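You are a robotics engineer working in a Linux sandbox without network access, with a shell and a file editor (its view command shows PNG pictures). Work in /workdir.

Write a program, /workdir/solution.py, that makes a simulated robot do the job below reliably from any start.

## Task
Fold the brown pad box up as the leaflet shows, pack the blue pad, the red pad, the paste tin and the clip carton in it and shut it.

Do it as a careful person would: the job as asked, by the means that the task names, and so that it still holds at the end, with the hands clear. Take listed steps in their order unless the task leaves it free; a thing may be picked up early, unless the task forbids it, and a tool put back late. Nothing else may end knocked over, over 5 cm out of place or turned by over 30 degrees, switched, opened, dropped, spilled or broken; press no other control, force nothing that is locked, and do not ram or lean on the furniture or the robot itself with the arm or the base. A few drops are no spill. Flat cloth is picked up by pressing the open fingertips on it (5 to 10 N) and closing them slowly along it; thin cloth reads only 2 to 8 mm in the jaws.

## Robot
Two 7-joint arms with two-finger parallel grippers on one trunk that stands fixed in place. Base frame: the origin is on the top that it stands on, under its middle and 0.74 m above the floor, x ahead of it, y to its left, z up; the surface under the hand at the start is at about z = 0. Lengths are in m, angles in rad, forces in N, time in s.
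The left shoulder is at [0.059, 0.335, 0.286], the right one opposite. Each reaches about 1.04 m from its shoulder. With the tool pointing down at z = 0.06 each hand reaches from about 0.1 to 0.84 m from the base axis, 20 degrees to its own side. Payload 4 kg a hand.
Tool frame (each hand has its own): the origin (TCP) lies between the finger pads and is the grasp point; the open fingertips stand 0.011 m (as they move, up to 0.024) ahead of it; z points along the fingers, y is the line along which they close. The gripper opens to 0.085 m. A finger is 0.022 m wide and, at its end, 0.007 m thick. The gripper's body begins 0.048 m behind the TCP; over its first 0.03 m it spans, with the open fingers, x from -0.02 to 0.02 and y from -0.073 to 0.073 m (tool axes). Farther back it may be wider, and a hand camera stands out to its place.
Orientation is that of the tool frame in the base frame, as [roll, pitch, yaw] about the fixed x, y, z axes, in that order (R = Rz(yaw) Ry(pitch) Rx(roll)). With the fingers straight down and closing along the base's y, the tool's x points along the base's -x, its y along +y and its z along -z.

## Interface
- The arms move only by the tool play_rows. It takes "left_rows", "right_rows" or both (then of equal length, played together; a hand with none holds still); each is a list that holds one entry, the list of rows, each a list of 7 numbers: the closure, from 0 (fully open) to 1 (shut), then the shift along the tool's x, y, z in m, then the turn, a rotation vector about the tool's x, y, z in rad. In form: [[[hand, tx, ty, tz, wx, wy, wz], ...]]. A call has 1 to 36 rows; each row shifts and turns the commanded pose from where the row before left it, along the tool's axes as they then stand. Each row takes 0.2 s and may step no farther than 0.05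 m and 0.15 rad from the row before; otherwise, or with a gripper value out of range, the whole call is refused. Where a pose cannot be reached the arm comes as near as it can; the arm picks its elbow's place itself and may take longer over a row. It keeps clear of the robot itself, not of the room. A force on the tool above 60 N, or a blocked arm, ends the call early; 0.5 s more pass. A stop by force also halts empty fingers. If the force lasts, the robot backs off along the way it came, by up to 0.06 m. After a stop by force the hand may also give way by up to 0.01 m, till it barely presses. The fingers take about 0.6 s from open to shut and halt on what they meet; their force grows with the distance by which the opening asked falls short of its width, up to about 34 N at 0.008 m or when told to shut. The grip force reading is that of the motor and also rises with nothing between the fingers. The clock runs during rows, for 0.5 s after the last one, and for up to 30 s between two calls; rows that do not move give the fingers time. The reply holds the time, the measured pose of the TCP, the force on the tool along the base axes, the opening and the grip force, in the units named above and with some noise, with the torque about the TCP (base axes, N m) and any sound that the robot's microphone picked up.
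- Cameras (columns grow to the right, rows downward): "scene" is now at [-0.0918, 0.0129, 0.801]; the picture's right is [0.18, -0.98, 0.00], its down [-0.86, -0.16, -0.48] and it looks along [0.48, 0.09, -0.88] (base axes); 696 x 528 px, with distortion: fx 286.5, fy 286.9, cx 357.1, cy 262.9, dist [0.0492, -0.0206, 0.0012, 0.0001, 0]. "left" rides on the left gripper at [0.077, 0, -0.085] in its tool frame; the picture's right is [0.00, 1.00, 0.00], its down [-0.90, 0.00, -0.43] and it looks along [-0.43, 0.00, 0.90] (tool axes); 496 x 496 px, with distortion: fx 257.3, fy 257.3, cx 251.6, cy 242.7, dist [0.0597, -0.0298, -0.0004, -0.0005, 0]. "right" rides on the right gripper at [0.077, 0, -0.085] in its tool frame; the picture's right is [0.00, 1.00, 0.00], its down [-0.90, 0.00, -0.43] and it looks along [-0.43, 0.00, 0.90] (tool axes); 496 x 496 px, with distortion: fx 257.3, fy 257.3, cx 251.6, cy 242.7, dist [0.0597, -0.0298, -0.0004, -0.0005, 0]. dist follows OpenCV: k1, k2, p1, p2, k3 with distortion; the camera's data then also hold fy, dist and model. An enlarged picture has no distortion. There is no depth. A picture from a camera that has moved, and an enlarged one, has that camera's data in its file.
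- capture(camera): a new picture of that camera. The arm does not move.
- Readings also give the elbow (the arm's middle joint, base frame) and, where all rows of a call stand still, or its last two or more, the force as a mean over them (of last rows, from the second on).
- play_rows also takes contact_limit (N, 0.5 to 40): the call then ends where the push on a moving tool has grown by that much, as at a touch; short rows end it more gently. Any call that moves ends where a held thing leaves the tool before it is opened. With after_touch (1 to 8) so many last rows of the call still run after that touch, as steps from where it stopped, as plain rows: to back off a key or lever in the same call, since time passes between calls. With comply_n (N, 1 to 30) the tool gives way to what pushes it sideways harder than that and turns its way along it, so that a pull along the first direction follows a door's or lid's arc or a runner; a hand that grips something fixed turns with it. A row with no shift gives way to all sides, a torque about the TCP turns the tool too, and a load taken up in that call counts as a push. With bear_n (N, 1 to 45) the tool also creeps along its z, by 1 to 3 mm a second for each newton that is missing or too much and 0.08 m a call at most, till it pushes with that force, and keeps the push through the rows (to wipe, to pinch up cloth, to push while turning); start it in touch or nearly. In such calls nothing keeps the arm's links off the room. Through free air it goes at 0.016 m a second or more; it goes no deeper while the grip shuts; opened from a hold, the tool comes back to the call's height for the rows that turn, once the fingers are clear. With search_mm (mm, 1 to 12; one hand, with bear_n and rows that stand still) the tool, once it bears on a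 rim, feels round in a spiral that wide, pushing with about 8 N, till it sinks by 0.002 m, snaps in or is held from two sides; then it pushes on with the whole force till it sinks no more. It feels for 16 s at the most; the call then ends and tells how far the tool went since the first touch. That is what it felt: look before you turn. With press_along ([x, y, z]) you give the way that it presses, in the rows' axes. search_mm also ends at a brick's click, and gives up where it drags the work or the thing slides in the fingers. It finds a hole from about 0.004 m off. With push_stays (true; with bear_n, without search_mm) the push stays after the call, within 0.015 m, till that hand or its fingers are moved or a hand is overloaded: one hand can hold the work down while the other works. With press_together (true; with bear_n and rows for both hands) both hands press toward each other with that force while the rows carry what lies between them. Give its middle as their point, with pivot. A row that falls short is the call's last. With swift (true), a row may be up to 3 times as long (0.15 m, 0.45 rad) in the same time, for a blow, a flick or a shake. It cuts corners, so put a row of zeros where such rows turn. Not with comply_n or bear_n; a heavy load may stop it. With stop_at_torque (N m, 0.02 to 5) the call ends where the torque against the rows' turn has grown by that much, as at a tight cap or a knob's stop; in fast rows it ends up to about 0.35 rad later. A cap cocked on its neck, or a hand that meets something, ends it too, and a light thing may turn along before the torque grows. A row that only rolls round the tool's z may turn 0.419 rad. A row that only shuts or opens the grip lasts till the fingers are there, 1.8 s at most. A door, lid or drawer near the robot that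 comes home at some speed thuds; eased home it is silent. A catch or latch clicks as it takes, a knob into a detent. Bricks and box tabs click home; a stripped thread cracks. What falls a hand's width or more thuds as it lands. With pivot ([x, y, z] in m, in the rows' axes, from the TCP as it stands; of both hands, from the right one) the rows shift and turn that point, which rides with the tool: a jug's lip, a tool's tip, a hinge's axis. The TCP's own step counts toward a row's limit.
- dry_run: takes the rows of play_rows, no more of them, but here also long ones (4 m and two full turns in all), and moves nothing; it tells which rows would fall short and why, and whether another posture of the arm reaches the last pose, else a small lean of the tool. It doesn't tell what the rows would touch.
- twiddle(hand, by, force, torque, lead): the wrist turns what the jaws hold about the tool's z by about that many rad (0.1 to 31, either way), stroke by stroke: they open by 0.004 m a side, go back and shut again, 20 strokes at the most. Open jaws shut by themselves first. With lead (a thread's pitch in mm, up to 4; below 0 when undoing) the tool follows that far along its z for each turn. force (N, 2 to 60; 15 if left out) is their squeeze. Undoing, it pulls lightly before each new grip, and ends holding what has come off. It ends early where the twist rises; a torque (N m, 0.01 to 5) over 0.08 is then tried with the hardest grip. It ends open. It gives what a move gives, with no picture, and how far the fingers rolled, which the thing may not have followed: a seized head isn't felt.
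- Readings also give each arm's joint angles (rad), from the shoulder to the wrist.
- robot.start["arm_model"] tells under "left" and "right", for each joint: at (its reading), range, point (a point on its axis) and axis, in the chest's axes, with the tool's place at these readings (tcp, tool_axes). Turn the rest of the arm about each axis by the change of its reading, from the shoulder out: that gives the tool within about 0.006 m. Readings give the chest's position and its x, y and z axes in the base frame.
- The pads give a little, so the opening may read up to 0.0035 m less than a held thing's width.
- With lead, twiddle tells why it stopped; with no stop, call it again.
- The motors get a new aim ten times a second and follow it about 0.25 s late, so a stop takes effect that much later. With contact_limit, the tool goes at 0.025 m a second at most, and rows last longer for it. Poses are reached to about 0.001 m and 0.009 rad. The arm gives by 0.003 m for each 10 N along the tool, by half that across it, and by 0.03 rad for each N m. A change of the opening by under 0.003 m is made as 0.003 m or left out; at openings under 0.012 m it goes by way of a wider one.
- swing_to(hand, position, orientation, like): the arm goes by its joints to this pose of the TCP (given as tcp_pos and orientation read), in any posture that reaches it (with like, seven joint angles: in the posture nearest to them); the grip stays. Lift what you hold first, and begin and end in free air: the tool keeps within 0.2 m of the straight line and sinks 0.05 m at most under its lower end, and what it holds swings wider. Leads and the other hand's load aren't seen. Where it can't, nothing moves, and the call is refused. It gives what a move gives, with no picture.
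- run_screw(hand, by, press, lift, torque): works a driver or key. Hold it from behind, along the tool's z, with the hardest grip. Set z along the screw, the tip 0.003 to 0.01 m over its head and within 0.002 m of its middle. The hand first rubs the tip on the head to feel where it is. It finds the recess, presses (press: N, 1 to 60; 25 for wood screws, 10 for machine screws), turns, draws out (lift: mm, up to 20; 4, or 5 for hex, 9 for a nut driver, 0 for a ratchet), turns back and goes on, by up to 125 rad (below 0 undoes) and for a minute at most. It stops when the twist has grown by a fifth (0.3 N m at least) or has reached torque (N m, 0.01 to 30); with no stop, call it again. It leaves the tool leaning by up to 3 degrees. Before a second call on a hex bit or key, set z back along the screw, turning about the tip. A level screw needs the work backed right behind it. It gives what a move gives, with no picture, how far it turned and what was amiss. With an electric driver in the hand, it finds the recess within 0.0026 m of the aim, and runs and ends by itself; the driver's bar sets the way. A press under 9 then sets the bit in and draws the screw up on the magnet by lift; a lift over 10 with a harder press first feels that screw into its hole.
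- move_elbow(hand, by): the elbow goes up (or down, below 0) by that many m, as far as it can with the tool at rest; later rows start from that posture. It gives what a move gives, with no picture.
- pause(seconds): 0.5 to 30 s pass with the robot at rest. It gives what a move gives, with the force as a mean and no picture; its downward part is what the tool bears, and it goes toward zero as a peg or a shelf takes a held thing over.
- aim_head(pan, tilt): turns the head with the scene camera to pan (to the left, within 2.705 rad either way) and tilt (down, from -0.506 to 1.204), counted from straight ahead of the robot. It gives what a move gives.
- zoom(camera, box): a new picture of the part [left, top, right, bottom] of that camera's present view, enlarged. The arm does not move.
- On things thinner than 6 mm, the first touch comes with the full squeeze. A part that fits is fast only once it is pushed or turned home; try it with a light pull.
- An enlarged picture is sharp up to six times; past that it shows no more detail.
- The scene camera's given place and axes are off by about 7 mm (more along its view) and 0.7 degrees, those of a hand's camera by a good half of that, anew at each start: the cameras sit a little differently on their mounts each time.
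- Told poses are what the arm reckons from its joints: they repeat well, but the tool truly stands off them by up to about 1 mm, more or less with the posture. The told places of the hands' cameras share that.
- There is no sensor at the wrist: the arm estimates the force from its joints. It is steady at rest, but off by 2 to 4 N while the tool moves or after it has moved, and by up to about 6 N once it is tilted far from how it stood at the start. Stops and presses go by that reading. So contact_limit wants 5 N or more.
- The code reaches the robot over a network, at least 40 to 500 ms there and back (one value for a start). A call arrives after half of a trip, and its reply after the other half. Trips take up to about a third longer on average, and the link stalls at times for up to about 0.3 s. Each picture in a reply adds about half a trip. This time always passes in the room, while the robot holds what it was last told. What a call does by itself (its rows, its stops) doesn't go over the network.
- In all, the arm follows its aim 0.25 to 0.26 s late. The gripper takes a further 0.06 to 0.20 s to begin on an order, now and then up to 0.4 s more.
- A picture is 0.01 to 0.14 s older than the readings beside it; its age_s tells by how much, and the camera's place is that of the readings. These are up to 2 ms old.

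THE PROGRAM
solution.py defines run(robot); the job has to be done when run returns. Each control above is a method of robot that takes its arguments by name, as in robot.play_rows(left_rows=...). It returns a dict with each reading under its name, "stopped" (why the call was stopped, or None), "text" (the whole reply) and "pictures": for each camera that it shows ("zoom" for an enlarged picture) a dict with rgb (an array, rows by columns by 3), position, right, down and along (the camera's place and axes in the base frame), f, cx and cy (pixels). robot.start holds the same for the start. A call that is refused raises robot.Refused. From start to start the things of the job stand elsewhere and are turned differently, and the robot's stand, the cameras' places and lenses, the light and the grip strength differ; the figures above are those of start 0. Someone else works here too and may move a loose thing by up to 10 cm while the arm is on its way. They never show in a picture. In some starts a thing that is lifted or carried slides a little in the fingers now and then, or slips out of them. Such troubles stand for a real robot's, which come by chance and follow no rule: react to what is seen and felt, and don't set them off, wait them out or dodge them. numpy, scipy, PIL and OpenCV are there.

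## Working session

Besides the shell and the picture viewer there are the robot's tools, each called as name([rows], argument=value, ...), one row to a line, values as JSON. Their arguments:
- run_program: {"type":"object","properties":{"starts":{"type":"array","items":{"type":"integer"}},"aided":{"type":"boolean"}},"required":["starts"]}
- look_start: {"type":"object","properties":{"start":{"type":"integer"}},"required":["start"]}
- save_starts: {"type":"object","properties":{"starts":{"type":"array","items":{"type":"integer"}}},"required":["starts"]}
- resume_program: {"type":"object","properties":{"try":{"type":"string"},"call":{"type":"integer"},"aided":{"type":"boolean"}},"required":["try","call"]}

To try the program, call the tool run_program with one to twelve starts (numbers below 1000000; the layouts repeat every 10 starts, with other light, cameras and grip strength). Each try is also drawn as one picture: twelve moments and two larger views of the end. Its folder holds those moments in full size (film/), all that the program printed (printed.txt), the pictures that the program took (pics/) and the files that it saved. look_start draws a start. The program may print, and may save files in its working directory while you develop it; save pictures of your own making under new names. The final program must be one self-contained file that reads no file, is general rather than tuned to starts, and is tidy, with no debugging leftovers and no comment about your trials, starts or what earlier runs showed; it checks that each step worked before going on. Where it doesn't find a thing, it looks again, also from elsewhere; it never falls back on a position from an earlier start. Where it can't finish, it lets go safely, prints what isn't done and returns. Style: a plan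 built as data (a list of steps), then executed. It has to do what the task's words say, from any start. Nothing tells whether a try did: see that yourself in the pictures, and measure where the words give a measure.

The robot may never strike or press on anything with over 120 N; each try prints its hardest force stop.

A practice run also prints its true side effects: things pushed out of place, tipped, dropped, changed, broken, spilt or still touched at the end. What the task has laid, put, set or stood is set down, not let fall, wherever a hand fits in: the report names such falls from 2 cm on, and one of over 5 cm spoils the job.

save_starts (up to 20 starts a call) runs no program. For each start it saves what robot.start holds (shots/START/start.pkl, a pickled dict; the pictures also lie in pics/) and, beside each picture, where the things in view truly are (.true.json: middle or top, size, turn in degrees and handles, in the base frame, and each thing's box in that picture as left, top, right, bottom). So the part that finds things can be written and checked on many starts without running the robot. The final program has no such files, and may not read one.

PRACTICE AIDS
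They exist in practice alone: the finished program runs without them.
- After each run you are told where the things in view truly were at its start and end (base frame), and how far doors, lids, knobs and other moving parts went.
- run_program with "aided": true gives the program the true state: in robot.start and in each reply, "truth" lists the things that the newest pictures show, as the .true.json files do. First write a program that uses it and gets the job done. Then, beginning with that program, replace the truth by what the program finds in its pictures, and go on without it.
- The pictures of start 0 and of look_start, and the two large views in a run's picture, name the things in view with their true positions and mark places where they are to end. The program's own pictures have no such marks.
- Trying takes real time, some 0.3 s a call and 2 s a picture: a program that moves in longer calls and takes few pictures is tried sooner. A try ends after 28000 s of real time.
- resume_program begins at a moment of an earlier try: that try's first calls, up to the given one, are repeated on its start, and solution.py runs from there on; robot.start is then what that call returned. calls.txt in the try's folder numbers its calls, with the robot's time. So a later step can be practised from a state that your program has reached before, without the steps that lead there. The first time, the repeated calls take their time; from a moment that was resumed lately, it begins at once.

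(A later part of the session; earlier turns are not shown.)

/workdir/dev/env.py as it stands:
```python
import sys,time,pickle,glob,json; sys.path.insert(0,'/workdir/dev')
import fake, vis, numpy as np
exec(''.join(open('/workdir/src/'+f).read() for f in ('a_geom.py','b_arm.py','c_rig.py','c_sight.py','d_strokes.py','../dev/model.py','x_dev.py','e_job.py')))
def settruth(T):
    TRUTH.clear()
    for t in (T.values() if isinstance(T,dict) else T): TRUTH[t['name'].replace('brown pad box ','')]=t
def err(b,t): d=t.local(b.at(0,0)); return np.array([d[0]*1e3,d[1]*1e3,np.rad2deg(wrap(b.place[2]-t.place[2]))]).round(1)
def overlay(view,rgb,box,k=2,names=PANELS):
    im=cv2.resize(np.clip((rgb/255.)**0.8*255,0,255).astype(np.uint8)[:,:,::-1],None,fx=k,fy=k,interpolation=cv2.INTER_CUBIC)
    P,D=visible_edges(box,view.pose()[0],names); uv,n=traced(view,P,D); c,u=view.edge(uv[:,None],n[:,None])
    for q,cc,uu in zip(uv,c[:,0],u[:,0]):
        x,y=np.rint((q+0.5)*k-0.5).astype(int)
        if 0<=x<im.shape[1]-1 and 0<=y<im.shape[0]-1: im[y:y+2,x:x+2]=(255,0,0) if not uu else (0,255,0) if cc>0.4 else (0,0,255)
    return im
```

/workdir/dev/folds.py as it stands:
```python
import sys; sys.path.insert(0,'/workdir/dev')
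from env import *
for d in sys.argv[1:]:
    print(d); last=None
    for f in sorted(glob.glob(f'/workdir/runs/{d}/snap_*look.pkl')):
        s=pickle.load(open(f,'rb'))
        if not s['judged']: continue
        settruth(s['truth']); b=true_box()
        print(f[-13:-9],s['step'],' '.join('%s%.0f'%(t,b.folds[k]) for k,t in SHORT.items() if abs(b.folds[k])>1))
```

```bash
cd /workdir; cat src/b_arm.py; cat src/x_dev.py src/m1.py src/m2.py dev/model.py
```

```text
# ---------------------------------------------------------------- the robot's shape

FINGER_HALF_WIDTH, FINGER_THICKNESS, SHUT_REACH = 0.011, 0.0065, 0.024
FULL_OPENING = 0.085
Pose = namedtuple("Pose", "at axes opening")

# Capsules (end, end, radius) round the camera mast with its foot, bracket and head.
MAST = [((0, 0, 0.1), (-0.16, 0, 0.72), 0.04), ((0, 0, 0), (0, 0, 0.045), 0.048),
        ((-0.09, 0, 0.085), (0.058, 0, 0.085), 0.022), ((-0.16, 0, 0.8), (-0.16, 0, 0.84), 0.095)]
MAST = [(np.array(a, float), np.array(b, float), r) for a, b, r in MAST]


def closure(opening):
    return float(np.interp(opening, [0, 0.0211, 0.0419, 0.0643, 0.085], [1, 0.75, 0.5, 0.25, 0]))


def reach(opening):
    """How far the fingertips stand ahead of the TCP."""
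    return np.sqrt(0.0572 ** 2 - (opening / 2 - 0.0063) ** 2) - 0.033


def hand_spheres(opening):
    """Centres (tool frame) and radii; the first FINGERTIPS of them may touch the work."""
    w, tip = opening / 2, reach(opening)
    rows = [(0, s * (w + y), tip - z, r) for y, z, r in ((0.002, 0.01, 0.01), (0.005, 0.028, 0.012)) for s in (1, -1)]
    rows += [(0, s * (w * 0.95 + 0.017), tip - 0.052, 0.017) for s in (1, -1)]
    rows += [(0, s * (w * 0.25 + 0.04), -0.062, 0.022) for s in (1, -1)]
    rows += [(0, 0, -0.07, 0.025), (0, 0, -0.11, 0.04), (0.077, 0, -0.095, 0.025)]
    rows += [(0.055, s * 0.022, -0.165, 0.028) for s in (1, -1)]
    rows += [(0, 0, z, 0.045) for z in (-0.16, -0.21, -0.26, -0.31)]
    rows = np.array(rows)
    return rows[:, :3], rows[:, 3]


FINGERTIPS = 4
LINK_RADII = np.array([0.052] * 7 + [0.047] * 4)


def about(axis, angles):
    """Rotations about one axis by many angles."""
    k = np.cross(np.eye(3), axis)
    angles = angles[..., None, None]
    return np.eye(3) + np.sin(angles) * k + (1 - np.cos(angles)) * (k @ k)


class Arm:
    """Kinematics of one arm, for many postures at once."""

    def __init__(self, model, chest):
        self.readings = np.array(model["at"])
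        self.axes = unit(model["axis"])
        self.points = np.array(model["point"]) + chest
        self.tcp = np.array(model["tcp"]) + chest
        self.tool = Rotation.from_matrix(np.array(model["tool_axes"]).T).as_matrix()
        self.low, self.high = np.array(model["range"]).T
        tcp, self.upright_tool, points, axes = self.forward(np.zeros(7))
        self.signs = np.sign(axes[:, 1] + axes[:, 2])
        self.shoulder = np.array([points[0, 0], points[0, 1], points[1, 2]])
        self.upper, self.fore, self.hand = np.diff([points[1, 2], points[3, 2], points[5, 2], tcp[2]])
        self.column = (self.shoulder * [1, 1, 0], self.shoulder, 0.07)

    def forward(self, joints):
        rotation, shift = np.eye(3), np.zeros(joints.shape[:-1] + (3,))
        points, axes = [], []
        for j in range(7):
            points.append(rotation @ self.points[j] + shift)
            axes.append(rotation @ self.axes[j] + 0 * shift)
            rotation = rotation @ about(self.axes[j], joints[..., j] - self.readings[j])
            shift = points[-1] - rotation @ self.points[j]
        return rotation @ self.tcp + shift, rotation @ self.tool, np.stack(points, -2), np.stack(axes, -2)

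    def elbow(self, wrist, swivel):
        """The elbow's place, swung out of the upright plane, and the room left in its bend."""
        span = norm(wrist - self.shoulder, axis=-1, keepdims=True)
        along = (wrist - self.shoulder) / span
        across = unit(np.cross(along, UP))
        cosine = (span ** 2 - self.upper ** 2 - self.fore ** 2) / (2 * self.upper * self.fore)
        bend = np.arccos(np.clip(cosine[..., 0], -1, 1))
        ahead = (span ** 2 + self.upper ** 2 - self.fore ** 2) / (2 * span)
        aside = np.sqrt(np.maximum(self.upper ** 2 - ahead ** 2, 1e-6))
        out = np.cross(across, along) * np.cos(swivel) + across * np.sin(swivel)
        return self.shoulder + along * ahead + out * aside, np.minimum(bend - 0.4, self.high[3] - bend)

    def inverse(self, elbow, wrist, axes):
        """Joint angles for both ways of bending the wrist, stacked on a new first axis."""
        upper, fore = unit(elbow - self.shoulder), unit(wrist - elbow)
        hinge = unit(np.cross(upper, fore))
        q1 = np.arctan2(upper[..., 1], upper[..., 0])
        q2 = np.arccos(np.clip(upper[..., 2], -1, 1))
        side = np.stack([-np.sin(q1), np.cos(q1), 0 * q1], -1)
        q3 = np.arctan2((np.cross(side, hinge) * upper).sum(-1), (side * hinge).sum(-1))
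        q4 = np.arccos(np.clip((upper * fore).sum(-1), -1, 1))
        rest = np.stack([np.cross(hinge, fore), hinge, fore], -2) @ axes @ self.upright_tool.T
        q5 = np.arctan2(rest[..., 1, 2], rest[..., 0, 2])
        q6 = np.arccos(np.clip(rest[..., 2, 2], -1, 1))
        q7 = np.arctan2(rest[..., 2, 1], -rest[..., 2, 0])
        both = [np.stack([q1, q2, q3, q4, q5 + flip, q6 * np.cos(flip), q7 + flip], -1) for flip in (0, np.pi)]
        return wrap(np.array(both) * self.signs)

    def links(self, elbow, wrist):
        """Sphere centres along the upper arm and the forearm."""
        upper = [self.shoulder + (elbow - self.shoulder) * f for f in np.linspace(0.2, 1, 7)]
        fore = [elbow + (wrist - elbow) * f for f in (0.2, 0.4, 0.6, 0.8)]
        return np.stack(upper + fore, -2)

    def fence(self, centres):
        """How far spheres keep from the plane behind the mast, which an arm does not reach through."""
        x, y, z = np.moveaxis(centres, -1, 0)
        return np.hypot(y - 0.15 * self.shoulder[1], np.maximum(x + 0.26 * z, 0)).min(-1) - 0.03

    def spheres(self, joints, opening):
        tcp, axes, points, _ = self.forward(joints)
        offsets, radii = hand_spheres(opening)
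        hand = tcp[..., None, :] + offsets @ np.swapaxes(axes, -1, -2)
        links = self.links(points[..., 3, :], points[..., 5, :])
        return np.concatenate([hand, links], -2), np.concatenate([radii, LINK_RADII])


# ---------------------------------------------------------------- the bench

CELL = 0.0125
CELLS = np.arange(-64, 64) * CELL
GROUND = np.stack(np.meshgrid(CELLS, CELLS, [0.0], indexing="ij"), -1)[:, :, 0]


def depth_in(mask):
    """How far each cell lies inside a mask; below zero outside it."""
    return (ndimage.distance_transform_edt(mask) - ndimage.distance_transform_edt(~mask)) * CELL


class Bench:
    """Where the bench is clear, and how far a point in space is from whatever stands on or round it."""

    def __init__(self, wood, things, board):
        self.wood, self.things, self.board = wood, things, board
        self.footing, self.leeway, self.berth = depth_in(wood), -depth_in(things | board), -depth_in(things)
        heights = np.where(things, np.minimum(3 * depth_in(things), 0.25), 0.001 * ~wood)
        heights[board] = 0.03
        # Behind the robot the arms stay over the bench, for a wall may stand where it ends.
        sides = ConvexHull(GROUND[wood][:, :2]).equations
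        rear = sides[sides[:, 0] < -0.3]
        heights[(GROUND[..., :2] @ rear[:, :2].T + rear[:, 2]).max(-1, initial=0) > 0] = 1.0
        self.field = ndimage.distance_transform_edt(heights[..., None] <= np.arange(30) * CELL) * CELL - CELL / 2

    @staticmethod
    def cells(points):
        index = np.rint((points - [CELLS[0], CELLS[0], 0]) / CELL).astype(int)
        return tuple(np.moveaxis(np.clip(index, 0, [len(CELLS) - 1, len(CELLS) - 1, 29]), -1, 0))

    def support(self, points):
        """How far each point lies inside the bench's edge."""
        return self.footing[self.cells(points)[:2]]

    def margin(self, points):
        """How far each point lies from the things on the bench."""
        return self.leeway[self.cells(points)[:2]]

    def apart(self, points):
        """The same, but for the board."""
        return self.berth[self.cells(points)[:2]]

    def room(self, centres, radii):
        return (self.field[self.cells(centres)] - radii).min(-1)


# ---------------------------------------------------------------- choosing how to do a stroke

SWIVELS = rad(np.array([0, -20, 20, -40, 40, -60, 60, -80, 80]))
HOVER = 0.1
ENOUGH = 0.025
Option = namedtuple("Option", "penalty keys axes place")
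Menu = namedtuple("Menu", "options at axes centres clear first", defaults=[0])
Way = namedtuple("Way", "hand option cost joints start centres")
HAND_RADII = hand_spheres(0)[1]
BODY_RADII = np.concatenate([HAND_RADII, LINK_RADII])


def hovering(pose, height=HOVER):
    """The pose raised so that the fingertips are at least that high."""
    tip = pose.at[2] + pose.axes[2, 2] * reach(pose.opening) - abs(pose.axes[2, 1]) * pose.opening / 2
    return pose._replace(at=pose.at + UP * max(height - tip, 0.0))


def tightness(clearance):
    return np.where(clearance < 0, np.inf, 3 * np.maximum(1 - clearance / ENOUGH, 0) ** 2)


def to_capsules(centres, radii, capsules):
    return np.min([(to_segment(centres, a, b) - radii).min(-1) - r for a, b, r in capsules], 0)


def make_menu(options, obstacles=()):
    """The options in which the hand clears the bench and, at each key pose, (points, how many spheres may touch)."""
    at = np.array([[key.at for key in option.keys] for option in options])
    axes = np.array([[key.axes for key in option.keys] for option in options])
    shapes = np.array([hand_spheres(key.opening)[0] for key in options[0].keys])
    centres = at[:, :, None] + shapes @ np.swapaxes(axes, -1, -2)
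    clear = (centres[..., 2] - HAND_RADII)[..., FINGERTIPS:].min((1, 2))
    for k, (points, first) in enumerate(obstacles):
        clear = np.minimum(clear, 2 * gap(centres[:, k, first:], HAND_RADII[first:], points, 0.002))
    kept = np.flatnonzero(clear > 0)
    return Menu([options[i] for i in kept], at[kept], axes[kept], centres[kept], clear[kept])


def placed(menu, box):
    """A menu that was made in the box's own frame, for the place where the box lies."""
    rotation, shift = box.frame()
    return menu._replace(at=menu.at @ rotation.T + shift, axes=rotation @ menu.axes,
                         centres=menu.centres @ rotation.T + shift)


def ways(arms, hand, menu, bench, now=None, most=None):
    """The options that this hand can carry out, each in its two best postures, the cheapest first."""
    if not menu:
        return []
    arm = arms[hand]
    fixed = MAST + [arms[OTHER[hand]].column]
    wrist = menu.at - menu.axes[..., 2] * arm.hand
    clear = np.minimum(menu.clear, to_capsules(menu.centres, HAND_RADII, fixed + [arm.column]).min(1))
    clear = np.min([clear, arm.fence(menu.centres).min(1),
                    bench.room(menu.centres[..., menu.first:, :], HAND_RADII[menu.first:]).min(1)], 0)
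    alive = np.flatnonzero((clear > 0) & (arm.elbow(wrist, 0.0)[1].min(1) > 0.04))
    if not len(alive):
        return []
    wrist, axes = wrist[alive, None], menu.axes[alive, None]
    elbow, _ = arm.elbow(wrist, SWIVELS[:, None, None])
    links = arm.links(elbow, wrist)
    room = np.min([to_capsules(links, LINK_RADII, fixed), bench.room(links, LINK_RADII), arm.fence(links),
                   links[..., 2].min(-1) - 0.12], (0, -1))
    joints = arm.inverse(elbow, wrist, axes)
    joints[..., 1:, :] = joints[..., :1, :] + np.cumsum(wrap(np.diff(joints, axis=-2)), -2)
    margin = np.minimum(joints - arm.low, arm.high - joints).min((-1, -2))
    cost = (np.array([menu.options[i].penalty for i in alive])[:, None] + 0.3 * np.abs(SWIVELS)
            + tightness(np.minimum(clear[alive, None], room))
            + np.where(margin < 0.04, np.inf, 1.5 * np.maximum(1 - margin / 0.3, 0) ** 2)
            + np.abs(np.diff(joints, axis=-2)).max((-1, -2), initial=0.8) - 0.8)
    if now is not None:
        cost = cost + 0.12 * np.abs(joints[..., 0, :] - now).max(-1)
    bend, cost = cost.argmin(0), cost.min(0)
    cost[cost > np.sort(cost, 1)[:, 1:2]] = np.inf
    order = np.argsort(cost, None)[:np.isfinite(cost).sum()]
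    if most and len(order) > most:
        order = np.append(order[:(most + 1) // 2], order[np.linspace((most + 1) // 2, len(order) - 1, most // 2, dtype=int)])
    return [Way(hand, menu.options[alive[n]], cost[n, s], joints[bend[n, s], n, s, 0],
                Pose(menu.at[alive[n], 0], menu.axes[alive[n], 0], menu.options[alive[n]].keys[0].opening),
                np.concatenate([menu.centres[alive[n]], links[n, s]], -2))
            for n, s in zip(*np.unravel_index(order, cost.shape))]


def pairs(workers, helpers, stroke, count=1):
    """The cheapest (cost, worker, helper) in which the two arms keep clear of each other."""
    found = []
    if not helpers:
        return found
    bodies = np.array([helper.centres for helper in helpers])
    costs = np.array([helper.cost for helper in helpers])
    spots = np.array([helper.option.place for helper in helpers])
    for worker in workers:
        total = costs + stroke.twist(worker.option.place, spots)
        limit = found[-1][0] - worker.cost if len(found) == count else np.inf
        for mine, theirs in stroke.meetings:
            near = np.flatnonzero(total < limit)
            swept = worker.centres[mine].reshape(-1, 3)
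            room = gap(bodies[near, theirs], BODY_RADII, swept, np.resize(BODY_RADII, len(swept)))
            total[near] += tightness(room - 0.016)
        if total.min() < limit:
            found.append((worker.cost + total.min(), worker, helpers[total.argmin()]))
            found = sorted(found, key=lambda pair: pair[0])[:count]
    return found

np.set_printoptions(precision=3, suppress=True, linewidth=170)
import time, sys
NAMES = {'front': 'front wall', 'rim': 'wall top', 'inner': 'inner wall', 'back': 'back wall', 'lid': 'lid', 'tuck': 'lid flap'}
for a_, b_ in (('left', 'right'), ('right', 'left')):
    NAMES.update({a_ + ' side': b_ + ' side', a_ + ' front ear': b_ + ' front ear', a_ + ' back ear': b_ + ' back ear', a_ + ' wing': b_ + ' lid wing'})
TRUTH = {}
KNOWN = {}
MUTE = set()
TRAY = {'front': 89, 'rim': 82, 'inner': 97, 'left side': 90, 'right side': 90, 'left front ear': 90, 'right front ear': 90, 'left back ear': 77, 'right back ear': 77}
class Spy:
    def __init__(s, robot):
        s._r = robot; s.Refused = robot.Refused; s.start = dict(robot.start); s.calls = 0; s.t = robot.start['t']
        if 'arm_model' not in s.start: s.start['arm_model'] = MODEL; s.start['chest position'] = [0, 0, 0.2858]
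        s.note(s.start)
    def note(s, r):
        for t in r.get('truth', []) or []: TRUTH[t['name'].replace('brown pad box ', '')] = t
        if r.get('stopped'): print('   STOP', r['stopped'])
        if 't' in r: s.t = r['t']
        for l in r.get('text', '').split('\n'):
            if l and not l.startswith(('t:', 'left_', 'right_', 'chest', 'head', 'every row', 'stopped in', 'stops so far')) and 'fall short' not in l and 'joints allow' not in l and l != 'taken' and 'of its own' not in l: print('    >>', l[:150])
        return r
    def __getattr__(s, k):
        f = getattr(s._r, k)
        def g(**kw):
            s.calls += 1
            try: r = s.note(f(**kw))
            except s.Refused as e: print('   refused', k, e); raise
            if k == 'swing_to':
                d = np.abs(np.array(r[kw['hand'] + '_joint angles']) - kw['like']).max()
                if d > 0.15: print('   swing off like by %.2f' % d, np.array(r[kw['hand'] + '_joint angles']), np.array(kw['like']))
            if k == 'pause' and 0: pass
            if k == 'dry_run' and 'fall short' in r['text']: print('   dry', r['text'][:260])
            return r
        return g
def true_box():
    t = TRUTH['brown pad box']; a = rad(t['yaw'] - 90)
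    if 'left side' in TRUTH and 'right side' in TRUTH:
        l, r = np.array(TRUTH['right side']['pivot']), np.array(TRUTH['left side']['pivot'])
        b = np.arctan2(l[1] - r[1], l[0] - r[0]) - np.pi / 2
        if abs(wrap(2 * (b - a))) < rad(3): a = b
    return Box([*t['centre'][:2], a], dict(KNOWN, **{k: TRUTH[n]['now'] for k, n in NAMES.items() if n in TRUTH}))
def true_things():
    return {k: Thing(np.array([*TRUTH[k]['centre'][:2], TRUTH[k]['foot_top_z'][0]]), rad(TRUTH[k]['yaw'])) for k in ('blue pad', 'red pad', 'paste tin', 'clip carton') if k in TRUTH}
SHORT = {'front': 'F', 'rim': 'R', 'inner': 'I', 'back': 'B', 'lid': 'L', 'tuck': 'T', 'left side': 'lS', 'right side': 'rS', 'left front ear': 'lfe', 'right front ear': 'rfe', 'left back ear': 'lbe', 'right back ear': 'rbe', 'left wing': 'lW', 'right wing': 'rW'}
def show(rig, hand, what):
    b = true_box(); R = b.frame()[0]
    print('  %-7s' % what, ' '.join('%s%.0f' % (s, b.folds[k]) for k, s in SHORT.items() if abs(b.folds[k]) > 1 and k not in MUTE), '| lag', np.round(rig.lag(hand) @ R * 1e3).astype(int), 'F', np.round(rig.force(hand) @ R).astype(int),
          'w%.0f' % (rig.measured(hand).opening * 1e3), '| %.3f %.3f %.0f t%s' % (*b.place[:2], np.rad2deg(b.place[2]), TRUTH['brown pad box']['tilt']), '#%d %.0fs' % (rig.robot.calls, rig.robot.t))

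def true_board():
    c = np.array([TRUTH[k]['centre'] for k in ('blue pad', 'red pad', 'paste tin', 'clip carton')]); d = c[0] - c[-1]
    l = np.abs((GROUND - c.mean(0)) @ turn(UP, np.arctan2(d[1], d[0])))
    return (l[..., 1] < 0.075) & (l[..., 0] < 0.17)
import pickle
def keep(name, obj):
    pickle.dump(obj, open(name + '.pkl', 'wb'))
def snap(rig, tag, box=None, cams=('scene', 'left', 'right')):
    pics = {}
    for c in cams:
        if c == 'scene' and box is not None: r = rig.call('zoom', camera=c, box=box); pics[c] = r['pictures']['zoom']
        else: r = rig.call('capture', camera=c); pics[c] = r['pictures'][c]
    keep('snap_%03d_%s' % (rig.robot.calls, tag), dict(pics=pics, truth=dict(TRUTH), reading={k: v for k, v in rig.reading.items() if k not in ('pictures', 'truth', 'text')}, model=rig.robot.start['arm_model']))
    return pics
def proj(pic, P):
    P = np.asarray(P, float) - pic['position']; z = P @ pic['along']
    return np.stack([pic['f'] * (P @ pic['right']) / z + pic['cx'], pic['f'] * (P @ pic['down']) / z + pic['cy']], -1)

def note(job, views, tag, judged):
    import copy
    rig = job.rig
    pics = [(v.camera, dict(v.picture, rgb=cv2.imencode('.png', v.picture['rgb'])[1])) for v in views]
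    keep('snap_%04d_%s' % (rig.robot.calls, tag), dict(pics=pics, truth=copy.deepcopy(TRUTH), judged=judged, place=job.box.place, folds=job.box.folds, body=rig.shape(), step=getattr(job, 'doing', None),
         mounts=copy.deepcopy(job.eyes.mounts), reading={k: v for k, v in rig.reading.items() if k not in ('pictures', 'truth', 'text')}))
def run(robot):
    try: run_(robot)
    except Exception as e:
        import traceback; traceback.print_exc(limit=-2, file=sys.stdout)
    print('-' * 2000)
def run_(robot):
    robot = Spy(robot)
    job = Job(robot)
    job.prepare()
    for k, (name, step) in enumerate(PLAN):
        print('==', k, name, '#%d' % robot.calls); job.doing = k
        job.do(step)
        for _ in range(2):
            if isinstance(step, Stroke) and any(abs(job.box.folds[p] - a) > 25 for p, a in step.result.items()): print('   BAD', {p: job.box.folds[p] for p in step.result})
            break
        MUTE.update(p for p in getattr(step, 'result', ()) if 'side' in p or 'ear' in p or 'wing' in p)
    job.stand_clear()
    job.look(); MUTE.clear(); show(job.rig, 'left', 'END')
def run(robot):
    try: run_(robot)
    except Exception as e:
        import traceback; traceback.print_exc(limit=-2, file=sys.stdout)
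    print('-' * 2000)
def run_(robot):
    robot = Spy(robot)
    job = Job(robot); rig = job.rig
    rig.call('capture', camera='scene'); rig.call('capture', camera='right'); job.box = true_box()
    st = Roll(); axes = tool_axes(-UP, LEFT)
    hand = Hand(job, Way('right', Option(0, None, axes, -0.03), 0, 0, 0, 0))
    R = job.box.frame()[0]
    print('holder', rig.force('left') @ R)
    for a, b in zip(st.path[:8], st.path[1:]):
        for spot in np.linspace(a, b, 4)[1:]:
            hand.move(st.tip(axes, -0.03, *spot), step=0.007)
            print('     ', spot, 'holder', (rig.force('left') @ R).round(0), job.box.local(rig.measured('left').at))
MODEL={'left': {'at': [0.08046, 0.43145, -0.59795, 1.61705, 0.25813, 1.17321, 2.40437], 'range': [[-3.05433, 3.05433], [-2.19911, 2.19911], [-3.05433, 3.05433], [0.03491, 2.53073], [-3.05433, 3.05433], [-2.04204, 2.04204], [-3.05433, 3.05433]], 'point': [[0.06, 0.33, -0.1283], [0.0604, 0.3354, 0.0], [0.1486, 0.3346, 0.1911], [0.2327, 0.3226, 0.3837], [0.3714, 0.1885, 0.3045], [0.4436, 0.1228, 0.2635], [0.4435, 0.1227, 0.096]], 'axis': [[0.0, 0.0, -1.0], [0.0804, 0.9968, 0.0], [0.4169, -0.0336, 0.9084], [0.5761, 0.7827, -0.2354], [0.683, -0.6192, -0.3873], [0.6716, 0.7409, -0.0001], [-0.0001, -0.0001, -1.0]], 'slides': [False, False, False, False, False, False, False], 'tcp': [0.4434, 0.1226, -0.046], 'tool_axes': [[-1.0, -0.0009, 0.0001], [-0.0009, 1.0, -0.0001], [-0.0001, -0.0001, -1.0]]}, 'right': {'at': [0.55152, 0.66445, 1.14179, 1.4378, -0.60301, 1.42035, -2.54609], 'range': [[-3.05433, 3.05433], [-2.19911, 2.19911], [-3.05433, 3.05433], [0.03491, 2.53073], [-3.05433, 3.05433], [-2.04204, 2.04204], [-3.05433, 3.05433]], 'point': [[0.06, -0.33, -0.1283], [0.0628, -0.3346, 0.0], [0.1766, -0.272, 0.1657], [0.2896, -0.1994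, 0.3277], [0.4627, -0.3104, 0.2929], [0.5495, -0.369, 0.277], [0.5496, -0.3689, 0.1096]], 'axis': [[0.0, 0.0, 1.0], [-0.524, 0.8517, 0.0], [-0.5251, -0.3231, -0.7873], [0.3918, 0.7295, -0.5607], [-0.8184, 0.5547, 0.1499], [0.5611, 0.8278, 0.0], [0.0, 0.0, 1.0]], 'slides': [False, False, False, False, False, False, False], 'tcp': [0.5496, -0.3688, -0.0325], 'tool_axes': [[-1.0, 0.0001, 0.0], [0.0001, 1.0, 0.0], [0.0, 0.0, -1.0]]}}
```

```bash
cd /workdir; cat src/c_rig.py; cat src/c_sight.py
```

```text
# ---------------------------------------------------------------- moving the arms

POSTURES = np.array([[-2.95, -0.5, -1.8, 0.6, -2.95, -1.95, -2.95], [2.95, 1.5, 1.8, 2.48, 2.95, 1.95, 2.95]])
TUCKED = np.array([0, -0.3, 0, 2.25, 0, 1.19, 0])
RAISED = np.array([0, 0.15, 0, 1.65, 0, 1.34, 0])


class Rig:
    """The robot, with the poses that its hands were last told to take."""

    def __init__(self, robot):
        self.robot = robot
        self.reading = robot.start
        chest = np.array(robot.start["chest position"])
        self.arms = {hand: Arm(robot.start["arm_model"][hand], chest) for hand in HANDS}
        self.aim = {hand: self.measured(hand) for hand in HANDS}
        self.random = np.random.default_rng(0)
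        self.bench = None

    def call(self, control, **arguments):
        reply = getattr(self.robot, control)(**arguments)
        if "left_tcp_pos" in reply:
            self.reading = reply
        return reply

    def measured(self, hand):
        axes = Rotation.from_euler("xyz", self.reading[hand + "_orientation"]).as_matrix()
        opening = float(np.clip(self.reading[hand + "_gripper_width"], 0, FULL_OPENING))
        return Pose(np.array(self.reading[hand + "_tcp_pos"], float), axes, opening * (opening > 0.002))

    def settle(self, hand):
        """Go on from where the hand has come to stand."""
        self.aim[hand] = self.measured(hand)._replace(opening=self.aim[hand].opening)
        return self.aim[hand]

    def force(self, hand):
        return np.array(self.reading[hand + "_contact_force"], float)

    def joints(self, hand):
        return np.array(self.reading[hand + "_joint angles"], float)

    def body(self, hand):
        return self.arms[hand].spheres(self.joints(hand), self.aim[hand].opening)

    def shape(self):
        """Spheres round the whole robot but its head."""
        posts = MAST[:-1] + [arm.column for arm in self.arms.values()]
        parts = [(np.linspace(a, b, 24)[:22], np.full(22, r)) for a, b, r in posts] + [self.body(hand) for hand in HANDS]
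        return np.vstack([centres for centres, _ in parts]), np.concatenate([radii for _, radii in parts]) + 0.012

    def lag(self, hand):
        """How far the hand stands from where it was sent."""
        return self.measured(hand).at - self.aim[hand].at

    @staticmethod
    def between(start, poses, step):
        """The poses with others put in, so that each is one row from the one before."""
        path = []
        for pose in poses:
            spin = Rotation.from_matrix(start.axes.T @ pose.axes).as_rotvec()
            count = max(1, int(np.ceil(max(norm(pose.at - start.at) / step, norm(spin) / 0.14))))
            for f in np.arange(1, count + 1) / count:
                path.append(Pose(start.at + (pose.at - start.at) * f,
                                 start.axes @ Rotation.from_rotvec(spin * f).as_matrix(),
                                 start.opening + (pose.opening - start.opening) * f))
            start = pose
        return path

    @staticmethod
    def rows(start, path):
        return [[[closure(b.opening), *map(float, (b.at - a.at) @ a.axes),
                  *map(float, Rotation.from_matrix(a.axes.T @ b.axes).as_rotvec())]
                 for a, b in zip([start] + path, path)]]

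    def play(self, poses, step=0.04, **options):
        """Take each hand through its poses; tells whether that ran to its end."""
        paths = {hand: self.between(self.aim[hand], list(poses[hand]), step) for hand in poses}
        length = max(map(len, paths.values()))
        for first in range(0, length, 36):
            parts = {hand: (path + path[-1:] * length)[first:min(first + 36, length)] for hand, path in paths.items()}
            rows = {hand + "_rows": self.rows(self.aim[hand], part) for hand, part in parts.items()}
            stopped = self.call("play_rows", **rows, **options)["stopped"]
            for hand, part in parts.items():
                self.aim[hand] = self.measured(hand)._replace(opening=part[-1].opening) if stopped else part[-1]
            if stopped:
                return False
        return True

    def move(self, hand, *poses, **options):
        return self.play({hand: poses}, **options)

    def shift(self, hand, by, **options):
        return self.move(hand, self.aim[hand]._replace(at=self.aim[hand].at + by), **options)

    def grip(self, hand, opening):
        if abs(opening - self.aim[hand].opening) > 0.001:
            self.move(hand, self.aim[hand]._replace(opening=opening))

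    def reaches(self, poses):
        """Whether each arm can follow its poses from the posture that it has."""
        reply = self.robot.dry_run(**{hand + "_rows": self.rows(self.aim[hand], list(poses[hand])) for hand in poses})
        return "fall short" not in reply["text"]

    def rise(self, *hands):
        for hand in hands:
            pose = hovering(self.aim[hand])
            if pose.at[2] > self.aim[hand].at[2] + 0.005:
                self.move(hand, pose)
                if norm(self.lag(hand)) > 0.004:
                    self.settle(hand)

    def clearance(self, hand, joints, obstacles):
        """The room round an arm that travels through these postures."""
        arm, other = self.arms[hand], self.arms[OTHER[hand]]
        centres, radii = arm.spheres(joints, self.aim[hand].opening)
        n = len(HAND_RADII)
        folded = norm(centres[..., :n, None, :] - centres[..., None, n:n + 5:2, :], axis=-1).min(-1) - radii[:n] - LINK_RADII[0]
        return np.min([to_capsules(centres, radii, MAST + [other.column]), arm.fence(centres),
                       to_capsules(centres[..., :n, :], radii[:n], [arm.column]), folded.min(-1),
                       norm(centres[..., n - 1, :2] - arm.shoulder[:2], axis=-1) - 0.11,
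                       gap(centres, radii, *self.body(OTHER[hand])) - 0.012, (centres[..., 2] - radii).min(-1) - 0.05,
                       gap(centres[..., :n, :], radii[:n], obstacles[obstacles[:, 2] > 0.045], 0.005),
                       self.bench.room(centres, radii)], 0)

    def route(self, hand, goal, obstacles):
        """Postures to pass through on a clear way to the goal, or None."""
        start = self.joints(hand)
        at_start, at_goal = self.clearance(hand, np.array([start, goal]), obstacles)

        def clear(a, b):
            a, b = np.broadcast_arrays(np.atleast_2d(a), b)
            good = np.arange(len(a))
            for samples in (3, 22):
                joints = a[good, None] + (b - a)[good, None] * np.linspace(0, 1, samples + 1)[1:, None]
                wanted = np.minimum(at_start + 0.04 * np.abs(joints - start).max(-1), at_goal + 0.04 * np.abs(joints - goal).max(-1))
                if len(good):
                    good = good[(self.clearance(hand, joints, obstacles) > np.minimum(wanted, 0.025) - 0.005).all(1)]
            return good

        if at_goal < -0.004:
            return None
        if len(clear(start, goal)):
            return [goal]
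        for count, scatter in ((120, 0.2), (300, 0.4), (400, 0.6)):
            vias = start + (goal - start) * self.random.uniform(0, 1, (count, 7))
            drawn = np.array([TUCKED, RAISED])[self.random.integers(2, size=count)]
            vias[:, 1:6] += (drawn - vias)[:, 1:6] * self.random.uniform(0, 1, (count, 1))
            vias = np.clip(vias + self.random.normal(0, scatter, vias.shape) * [1, 0.5, 1, 0.5, 1, 1, 1], *POSTURES)
            couples = np.array(list(itertools.product(vias[clear(start, vias)], vias[clear(goal, vias)]))).reshape(-1, 2, 7)
            lengths = sum(norm(b - a, axis=1) for a, b in ((start, couples[:, 0]), couples.swapaxes(0, 1), (couples[:, 1], goal)))
            couples = couples[np.argsort(lengths * self.random.uniform(1, 1 + scatter, len(lengths)))[:3 * count]]
            for first, second in couples[clear(couples[:, 0], couples[:, 1])]:
                return [first, second, goal] if (first != second).any() else [first, goal]
        return None

    def swing(self, hand, goal, pose=None, halvings=3):
        """Go straight by the joints, in hops short enough for swing_to to take the same way; tells whether it did."""
        arm, start = self.arms[hand], self.joints(hand)
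        tcp, axes, points, _ = arm.forward(np.linspace(start, goal, 12))
        direct = (to_segment(tcp, tcp[0], tcp[-1] + 1e-6).max() < 0.1 and tcp[:, 2].min() > tcp[[0, -1], 2].min() - 0.03
                  and np.abs(goal - start)[:6].max() < 1.3)
        if direct or not halvings:
            end = pose or Pose(tcp[-1], axes[-1], 0)
            try:
                reply = self.call("swing_to", hand=hand, position=end.at.tolist(), like=goal.tolist(),
                                  orientation=Rotation.from_matrix(end.axes).as_euler("xyz").tolist())
            except self.robot.Refused:
                print('    room', self.clearance(hand, np.array([start, goal]), np.zeros((0, 3))), start, goal)  #D
                if halvings < 3:
                    return False
            else:
                end = self.measured(hand) if reply["stopped"] else end
                self.aim[hand] = end._replace(opening=self.aim[hand].opening)
                return not reply["stopped"] and norm(self.reading[hand + "_elbow"] - points[-1, 3]) < 0.04
        return self.swing(hand, (start + goal) / 2, None, halvings - 1) and self.swing(hand, goal, pose, halvings - 1)

    def make_room(self, hand, obstacles):
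        """Ease a hand away from whatever it stands close to."""
        joints = self.joints(hand) + self.random.normal(0, 0.06, (200, 7))
        room = self.clearance(hand, np.vstack([joints, self.joints(hand)]), obstacles)
        tcp, axes, _, _ = self.arms[hand].forward(joints)
        room[:-1] -= np.maximum(self.aim[hand].at[2] - tcp[:, 2], 0)
        if room[-1] < 0.008 and room.argmax() < len(joints):
            self.move(hand, Pose(tcp[room.argmax()], axes[room.argmax()], self.aim[hand].opening))

    def travel(self, hand, joints, obstacles, pose=None):
        """Bring an arm through free air to a posture, which is that of the pose if one is given."""
        self.rise(hand)
        if pose and np.abs(joints - self.joints(hand)).max() < 0.03:
            return self.move(hand, pose._replace(opening=self.aim[hand].opening))
        for _ in range(3):
            route = self.route(hand, joints, obstacles)
            if route is None:
                return False
            if all(self.swing(hand, via) for via in route[:-1]) and self.swing(hand, joints, pose):
                return True
            self.make_room(hand, obstacles)
        return False

    def stand_aside(self, hand, centres, obstacles, room=0.08):
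        """Take an arm the shortest way to where it is well clear of these points."""
        arm, now = self.arms[hand], self.joints(hand)
        self.rise(hand)
        if gap(*self.body(hand), centres, 0.05) > room:
            return True
        joints = np.array([[pan, *shape[1:6], roll] for pan in np.linspace(-2.9, 2.9, 21) for shape in (TUCKED, RAISED)
                           for roll in np.clip(now[6] + np.array([-1.5, 0, 1.5]), -2.9, 2.9)])
        cost = (np.abs(joints - now) @ [1, 0.5, 0.3, 0.3, 0.2, 0.2, 0.2] + tightness(self.clearance(hand, joints, obstacles) - 0.01)
                + 60 * np.maximum(room - gap(*arm.spheres(joints, self.aim[hand].opening), centres, 0.05), 0))
        return any(self.travel(hand, joints[n], obstacles) for n in np.argsort(cost)[:9:2] if np.isfinite(cost[n]))

    def take_places(self, wanted, obstacles):
        """Bring each hand over the start of its way, in an order that keeps them apart; an idle arm stands aside."""
        self.rise(*HANDS)
        swept = {way.hand: way.centres.reshape(-1, 3) for way in wanted}
        for hand in set(HANDS) - set(swept):
            self.stand_aside(hand, swept[OTHER[hand]], obstacles)
        waiting = {way.hand: way for way in wanted}
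        for attempt in range(4):
            for hand in [*waiting, *waiting][:2 * len(waiting) - 1]:
                if hand in waiting and self.travel(hand, waiting[hand].joints, obstacles, waiting[hand].start):
                    del waiting[hand]
            if not waiting:
                return self.play({way.hand: [way.start] for way in wanted})
            way = list(waiting.values())[attempt % len(waiting)]
            passage = self.arms[way.hand].spheres(np.linspace(self.joints(way.hand), way.joints, 8), 0.0)[0]
            self.stand_aside(OTHER[way.hand], passage.reshape(-1, 3), obstacles, 0.1 + 0.05 * attempt)
            waiting = {way.hand: way, **{other.hand: other for other in wanted}}
        return False

    def bear(self, hand, push, idle=None):
        """Lower a hand that stands on or just over the work till it presses with about that force."""
        depth = 0.004 + push / 5000 if idle is None else 0.002
        idle = self.force(hand)[2] if idle is None else idle
        for _ in range(5):
            self.shift(hand, -UP * depth, step=0.004)
            missing = push - (self.force(hand)[2] - idle)
            if missing < 0.12 * push:
                return True
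            depth = min(missing / 2600, 0.006)
        return False


# ---------------------------------------------------------------- pictures

def sample(image, uv):
    """The image's values at many points; zero outside it."""
    uv = np.asarray(uv, np.float32)
    rows = uv.reshape(-1, uv.shape[-2], 2)
    return cv2.remap(image, rows, None, cv2.INTER_LINEAR).reshape(uv.shape[:-1] + image.shape[2:])


def blur(image, sigma):
    return cv2.GaussianBlur(image.astype(np.float32), (0, 0), sigma)


class View:
    """One picture with its camera. The mount is the camera's error, as a turn and a shift in its own axes."""

    def __init__(self, picture, camera, mount):
        self.camera, self.mount = camera, mount
        self.picture = picture  #D
        self.told_axes = Rotation.from_matrix(np.column_stack([picture[k] for k in ("right", "down", "along")])).as_matrix()
        self.told_at = np.array(picture["position"], float)
        self.focal = np.array([picture["f"], picture.get("fy", picture["f"])])
        self.centre = np.array([picture["cx"], picture["cy"]])
        self.lens = picture["dist"] if picture.get("dist") is not None else np.zeros(5)
        self.light = np.log(blur(picture["rgb"], 0.9) + 6)
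        soft = np.log(blur(picture["rgb"], 1.3) + 6)
        self.tint = soft[..., :2] - soft[..., 1:]  # red over green, green over blue
        red, yellow = self.tint[..., 0], self.tint[..., 1]
        self.brown = (red + yellow > 0.2) & (red > 0.04) & (red < 0.45) & (yellow > 0.08)
        grey = self.light.mean(-1)
        slope = np.dstack([cv2.Sobel(grey, cv2.CV_32F, *d, scale=0.125) for d in ((1, 0), (0, 1))])
        usable = cv2.erode(self.brown.astype(np.uint8), np.ones((5, 5), np.uint8), borderValue=0)
        self.slope = np.dstack([slope, usable.astype(np.float32)])

    def pose(self, mount=None):
        mount = self.mount if mount is None else mount
        return self.told_at + self.told_axes @ mount[3:], self.told_axes @ Rotation.from_rotvec(mount[:3]).as_matrix()

    def project(self, points, mount=None):
        at, axes = self.pose(mount)
        local = (points - at) @ axes
        x, y = np.moveaxis(local[..., :2] / np.maximum(local[..., 2:], 1e-3), -1, 0)
        k1, k2, p1, p2, k3 = self.lens
        r = np.minimum(x * x + y * y, 2.6)
        swell = 1 + r * (k1 + r * (k2 + r * k3))
        bent = [x * swell + 2 * p1 * x * y + p2 * (r + 2 * x * x), y * swell + p1 * (r + 2 * y * y) + 2 * p2 * x * y]
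        return np.clip(np.stack(bent, -1) * self.focal + self.centre, -5000, 5000)

    def shows(self, points):
        uv = self.project(points)
        return ((uv > 1) & (uv < np.array(self.light.shape[1::-1]) - 2)).all(-1)

    def behind(self, points, centres, radii):
        """Which points these spheres hide."""
        eye = self.pose()[0]
        away = norm(centres - eye, axis=1)
        return (unit(points - eye) @ unit(centres - eye).T > np.sqrt(np.maximum(1 - (radii / away) ** 2, 0))).any(-1)

    def edge(self, uv, normals):
        """How clearly an edge runs square to each normal, from 0 to 1, and whether the spot can be judged."""
        found = sample(self.slope, uv)
        across = (found[..., :2] * normals).sum(-1) ** 2
        power = np.maximum(across - 3 * ((found[..., :2] ** 2).sum(-1) - across), 0)
        usable = found[..., 2] > 0.99
        return usable * power / (power + 0.02 ** 2), usable


# ---------------------------------------------------------------- finding the box by its edges

def panel_edges(name):
    """Points along a panel's rim, on both faces: (point, direction, outward normal, the fold that must show it)."""
    panel = PANELS[name]
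    corners = np.array(panel.outline, float)
    lines = [(a, b, corners.mean(0)) for a, b in zip(corners, np.roll(corners, -1, 0))]
    if name == "base":
        lines += [(np.array([v, s * 0.048]), np.array([v, s * 0.083]), np.array([2 * v - 0.058, s * 0.065]))
                  for v in (0.0555, 0.06) for s in (1, -1)]
    rows = []
    for a, b, inside in lines:
        along = unit(b - a)
        out = np.array([along[1], -along[0]])
        out *= np.sign((a - inside) @ out)
        creases = [other for other, p in PANELS.items() if name in (other, p.parent) and p.parent
                   and abs(along @ p.out) < 0.01 and abs((a - p.hinge) @ p.out) < 0.001]
        count = max(1, int(norm(b - a) / 0.009))
        for f, z in itertools.product((np.arange(count) + 0.5) / count, (0, CARD)):
            point = a + (b - a) * f
            if name == "inner" and point[0] > 0.154 and 0.047 < abs(point[1]) < 0.0835:
                point = point + [0.003, 0]
            rows.append((*point, z, *along, 0, *out, 0, list(PANELS).index(creases[0]) if creases else -1))
    return np.array(rows)


EDGES = {name: panel_edges(name) for name in PANELS}


def visible_edges(box, eye, names=PANELS):
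    """Points on the edges of these panels that the box does not hide from the eye, and their directions."""
    frames = {name: box.frame(name) for name in PANELS}
    shown = np.array([abs(box.folds[name]) > 20 for name in PANELS] + [True])
    points, directions = [], []
    for name in names:
        rows, (rotation, shift) = EDGES[name], frames[name]
        sight = (eye - shift) @ rotation - rows[:, :3]
        facing = (sight[:, 2] * (rows[:, 2] - CARD / 2) > 0) | ((sight * rows[:, 6:9]).sum(1) > 0)
        rows = rows[facing & shown[rows[:, 9].astype(int)]]
        points.append(rows[:, :3] @ rotation.T + shift)
        directions.append(rows[:, 3:6] @ rotation.T)
    points, directions = np.vstack(points), np.vstack(directions)
    seen = np.ones(len(points), bool)
    for name, (rotation, shift) in frames.items():
        local, far = (points - shift) @ rotation, (eye - shift) @ rotation
        height, top = local[:, 2] - CARD / 2, far[2] - CARD / 2
        crossing = local[:, :2] + (far[:2] - local[:, :2]) * (height / (height - top))[:, None]
        sides = ConvexHull(PANELS[name].outline).equations if name not in SIDES else SIDES[name]
        seen &= ~((height * np.sign(top) < -0.0021) & ((crossing @ sides[:, :2].T + sides[:, 2]).max(1) < 0))
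    return points[seen], directions[seen]


SIDES = {name: ConvexHull(panel.outline).equations for name, panel in PANELS.items()}


def traced(view, points, directions):
    """Pixels of edge points and the normals there."""
    uv = view.project(points)
    along = unit(view.project(points + 0.001 * directions) - uv)
    return uv, along[:, ::-1] * [1, -1]


def agreement(box, views, names=PANELS):
    """How much of these panels' edges the pictures show: the sum of their clarity, and how many were judged."""
    total = np.zeros(2)
    for view in views:
        points, directions = visible_edges(box, view.pose()[0], names)
        if len(points):
            uv, normals = traced(view, points, directions)
            scale = view.focal[0] / norm(points - view.pose()[0], axis=1)
            clarity, usable = view.edge(uv[:, None] + (normals * scale[:, None])[:, None] * [[-0.0007], [0], [0.0007]], normals[:, None])
            total += clarity.max(1).sum(), usable[:, 1].sum()
    return total


OFFSETS = np.arange(-28, 29) * 0.0005


def align(box, views, names=PANELS, spreads=(0.004, 0.002, 0.001), cameras=()):
    """The box moved till the edges of these panels lie on those in the pictures; the cameras' mounts may be fitted too."""
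    slack = np.array([0.02, 0.02, 0.1] + ([0.01] * 3 + [0.005] * 3) * len(cameras))
    mounts = {view.camera: view.mount for view in views}
    for spread in spreads:
        profiles, slopes = [], []
        for view in views:
            points, directions = visible_edges(box, view.pose()[0], names)
            uv, normals = traced(view, points, directions)
            scale = view.focal[0] / norm(points - view.pose()[0], axis=1)
            clarity, usable = view.edge(uv[:, None] + (normals * scale[:, None])[:, None] * OFFSETS[:, None], normals[:, None])
            moves = [AHEAD, LEFT, np.cross(UP, points - box.at(0, 0))]
            moved = [view.project(points + 1e-4 * move) for move in moves]
            moved += [view.project(points, view.mount + 1e-4 * step) if camera == view.camera else uv
                      for camera in cameras for step in np.eye(6)]
            kept = usable[:, np.abs(OFFSETS) <= 2 * spread].all(1)
            profiles.append(clarity[kept])
            slopes.append((((np.array(moved) - uv) * normals).sum(-1) / scale / 1e-4).T[kept])
        profiles, slopes = np.vstack(profiles), np.vstack(slopes)
        before = np.concatenate([np.zeros(3)] + [mounts[camera] for camera in cameras])
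        change = np.zeros(len(slack))
        for _ in range(25):
            weights = profiles * np.exp(-0.5 * ((OFFSETS - (slopes @ change)[:, None]) / spread) ** 2) * 0.0002 / spread ** 3
            change = np.linalg.solve(slopes.T @ (slopes * weights.sum(1)[:, None]) + np.diag(slack ** -2.0),
                                     slopes.T @ (weights @ OFFSETS) - before / slack ** 2)
        box = box.moved(box.place + change[:3])
        for camera, step in zip(cameras, change[3:].reshape(-1, 6)):
            mounts[camera] += step
    return box


def search(box, views, middle, radius, headings):
    """The box at the likeliest places within a radius of the middle, the best first."""
    step, half = 0.004, 70
    count = int(radius / step) + half
    ticks = np.arange(-count, count + 1) * step
    ground = np.stack(np.meshgrid(middle[0] + ticks, middle[1] + ticks, [CARD], indexing="ij"), -1)[:, :, 0]
    field, cover = 0, 0
    for view in views:
        uv = view.project(ground)
        fine = view.focal[0] * step / view.pose()[0][2]
        grey = sample(blur(view.light.mean(-1), 0.4 * fine), uv)
        usable = cv2.erode(np.uint8(sample(view.slope[..., 2].copy(), uv) > 0.99), np.ones((3, 3), np.uint8))
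        slope = cv2.Sobel(grey, cv2.CV_32F, 0, 1, scale=0.125) + 1j * cv2.Sobel(grey, cv2.CV_32F, 1, 0, scale=0.125)
        field, cover = field + usable * slope ** 2 / (np.abs(slope) ** 2 + 0.025 ** 2), cover + usable
    field = field / np.maximum(cover, 1)
    spectrum = fft.fft2(ndimage.gaussian_filter(field, 0.7), [fft.next_fast_len(len(ticks))] * 2)
    eye, found = views[0].pose()[0], []
    for heading in headings:
        trial = box.moved([*middle[:2], heading])
        points, directions = visible_edges(trial, eye)
        ends = [(eye + (p - eye) * ((eye[2] - CARD) / (eye[2] - p[:, 2]))[:, None])[:, :2] for p in (points, points + 0.001 * directions)]
        along = unit(ends[1] - ends[0]) @ [1, 1j]
        pattern = np.zeros(spectrum.shape, complex)
        np.add.at(pattern, tuple(np.rint((ends[0] - middle[:2]) / step).astype(int).T), -along ** 2)
        scores = fft.ifft2(spectrum * fft.fft2(pattern).conj()).real[half:len(ticks) - half, half:len(ticks) - half]
        i, j = np.unravel_index(scores.argmax(), scores.shape)
        found.append((scores[i, j], trial.moved([*ground[i + half, j + half, :2], heading])))
    return [trial for _, trial in sorted(found, key=lambda pair: -pair[0])]



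# ---------------------------------------------------------------- finding the bench

def opened(mask, cells):
    return cv2.morphologyEx(np.uint8(mask), cv2.MORPH_OPEN, cv2.getStructuringElement(cv2.MORPH_ELLIPSE, (cells, cells))) > 0


def survey(views, body, board):
    """The bench from pictures all round: its wood, and what stands on it. The robot's body is a set of spheres."""
    votes, count = np.zeros(GROUND.shape[:2] + (2,)), np.zeros(GROUND.shape[:2])
    for view in views:
        uv = view.project(GROUND)
        seen = view.shows(GROUND) & ~view.behind(GROUND, *body)
        tint, light = sample(blur(view.tint, 1.5), uv), sample(view.light, uv).mean(-1)
        near = seen & (sample(np.uint8(view.brown), uv) > 0) & (norm(GROUND, axis=-1) < 0.45)
        red, yellow = np.moveaxis(tint - np.median(tint[near], 0), -1, 0)
        coloured = red + yellow > -0.16
        wood = coloured & (np.abs(red - 0.7 * yellow) < 0.06)
        floor = ~coloured & (light < np.median(light[near]) - 0.45)
        votes[seen] += np.dstack([wood, floor])[seen]
        count += seen
    nearest = tuple(ndimage.distance_transform_edt(count == 0, return_distances=False, return_indices=True))
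    wood, floor = np.moveaxis(votes[nearest] > 0.5 * count[nearest][..., None], -1, 0)
    labels, _ = ndimage.label(opened(wood | board, 5))
    wood = labels == np.bincount(labels[labels > 0]).argmax()
    wood = ~opened(~wood, 4)
    sides = ConvexHull(GROUND[wood][:, :2]).equations
    within = (GROUND[..., :2] @ sides[:, :2].T + sides[:, 2]).max(-1) < 0
    things = opened(within & ~wood & ~opened(floor, 5), 5)
    return Bench(wood, ndimage.binary_dilation(things, iterations=2, mask=~wood), board)


class Eyes:
    """The three cameras."""

    def __init__(self, rig):
        self.rig, self.scene = rig, None
        self.mounts = {camera: np.zeros(6) for camera in ("scene", *HANDS)}

    def view(self, camera):
        return View(self.rig.call("capture", camera=camera)["pictures"][camera], camera, self.mounts[camera])

    def aim(self, pan, tilt):
        self.rig.call("aim_head", pan=float(np.clip(pan, -2.7, 2.7)), tilt=float(min(tilt, 1.2)))
        self.scene = self.view("scene")
        return self.scene

    def face(self, point):
        away = point - MAST[-1][0]
        return self.aim(np.arctan2(away[1], away[0]), np.arctan2(-away[2], norm(away[:2])))

    def panorama(self):
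        return [self.aim(pan, 1.2) for pan in (2.2, 1.2, -2.4, -1.6, -0.8, 0.2)]

    def closeup(self, points):
        """An enlarged picture of the part of the scene that holds these points."""
        uv = self.scene.project(points)
        middle, half = (uv.min(0) + uv.max(0)) / 2, np.ptp(uv, axis=0).max() / 2 + 16
        size = np.array(self.scene.light.shape[1::-1])
        box = np.clip([middle - half, middle + half], 0, size).astype(int)
        return View(self.rig.call("zoom", camera="scene", box=box.ravel().tolist())["pictures"]["zoom"], "scene", self.mounts["scene"])

    def look(self, points, cameras):
        return [self.closeup(points) if camera == "scene" else self.view(camera) for camera in cameras]
```

```bash
cd /workdir; ls runs | tail -12; ls runs/050_start16 runs/050_start16/film runs/049_start16 | head -90; python3 dev/folds.py runs/049_start16 runs/046_start14 2>&1 | cut -c1-200 | head -60
```

```text
046_start13
046_start14
047_start13
047_start17
048_start13
048_start15
048_start17
049_start13
049_start16
049_start17
049_start18
050_start16
runs/049_start16:
calls.txt
film
film.png
pics
printed.txt
snap_0012_round.pkl
snap_0015_board.pkl
snap_0027_calib.pkl
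snap_0036_look.pkl
snap_0049_look.pkl
snap_0056_look.pkl
snap_0068_look.pkl
snap_0084_calib.pkl
snap_0092_look.pkl
snap_0097_look.pkl
snap_0116_look.pkl
snap_0133_look.pkl
snap_0140_look.pkl
snap_0159_look.pkl
snap_0167_look.pkl
snap_0172_look.pkl
snap_0180_look.pkl
snap_0188_look.pkl
snap_0195_look.pkl
snap_0203_look.pkl
snap_0211_look.pkl
snap_0216_look.pkl
snap_0224_look.pkl
snap_0233_look.pkl
snap_0238_look.pkl
snap_0246_look.pkl
snap_0254_look.pkl
snap_0261_look.pkl
snap_0275_look.pkl
snap_0283_look.pkl
snap_0289_look.pkl
snap_0298_look.pkl
snap_0306_look.pkl
snap_0313_look.pkl
solution.py

runs/050_start16:
calls.txt
film
film.png
pics
printed.txt
solution.py

runs/050_start16/film:
00_0s.png
01_22s.png
02_80s.png
03_97s.png
04_121s.png
05_150s.png
06_189s.png
07_222s.png
08_261s.png
09_310s.png
10_383s.png
11_443s.png
runs/049_start16
runs/046_start14
```

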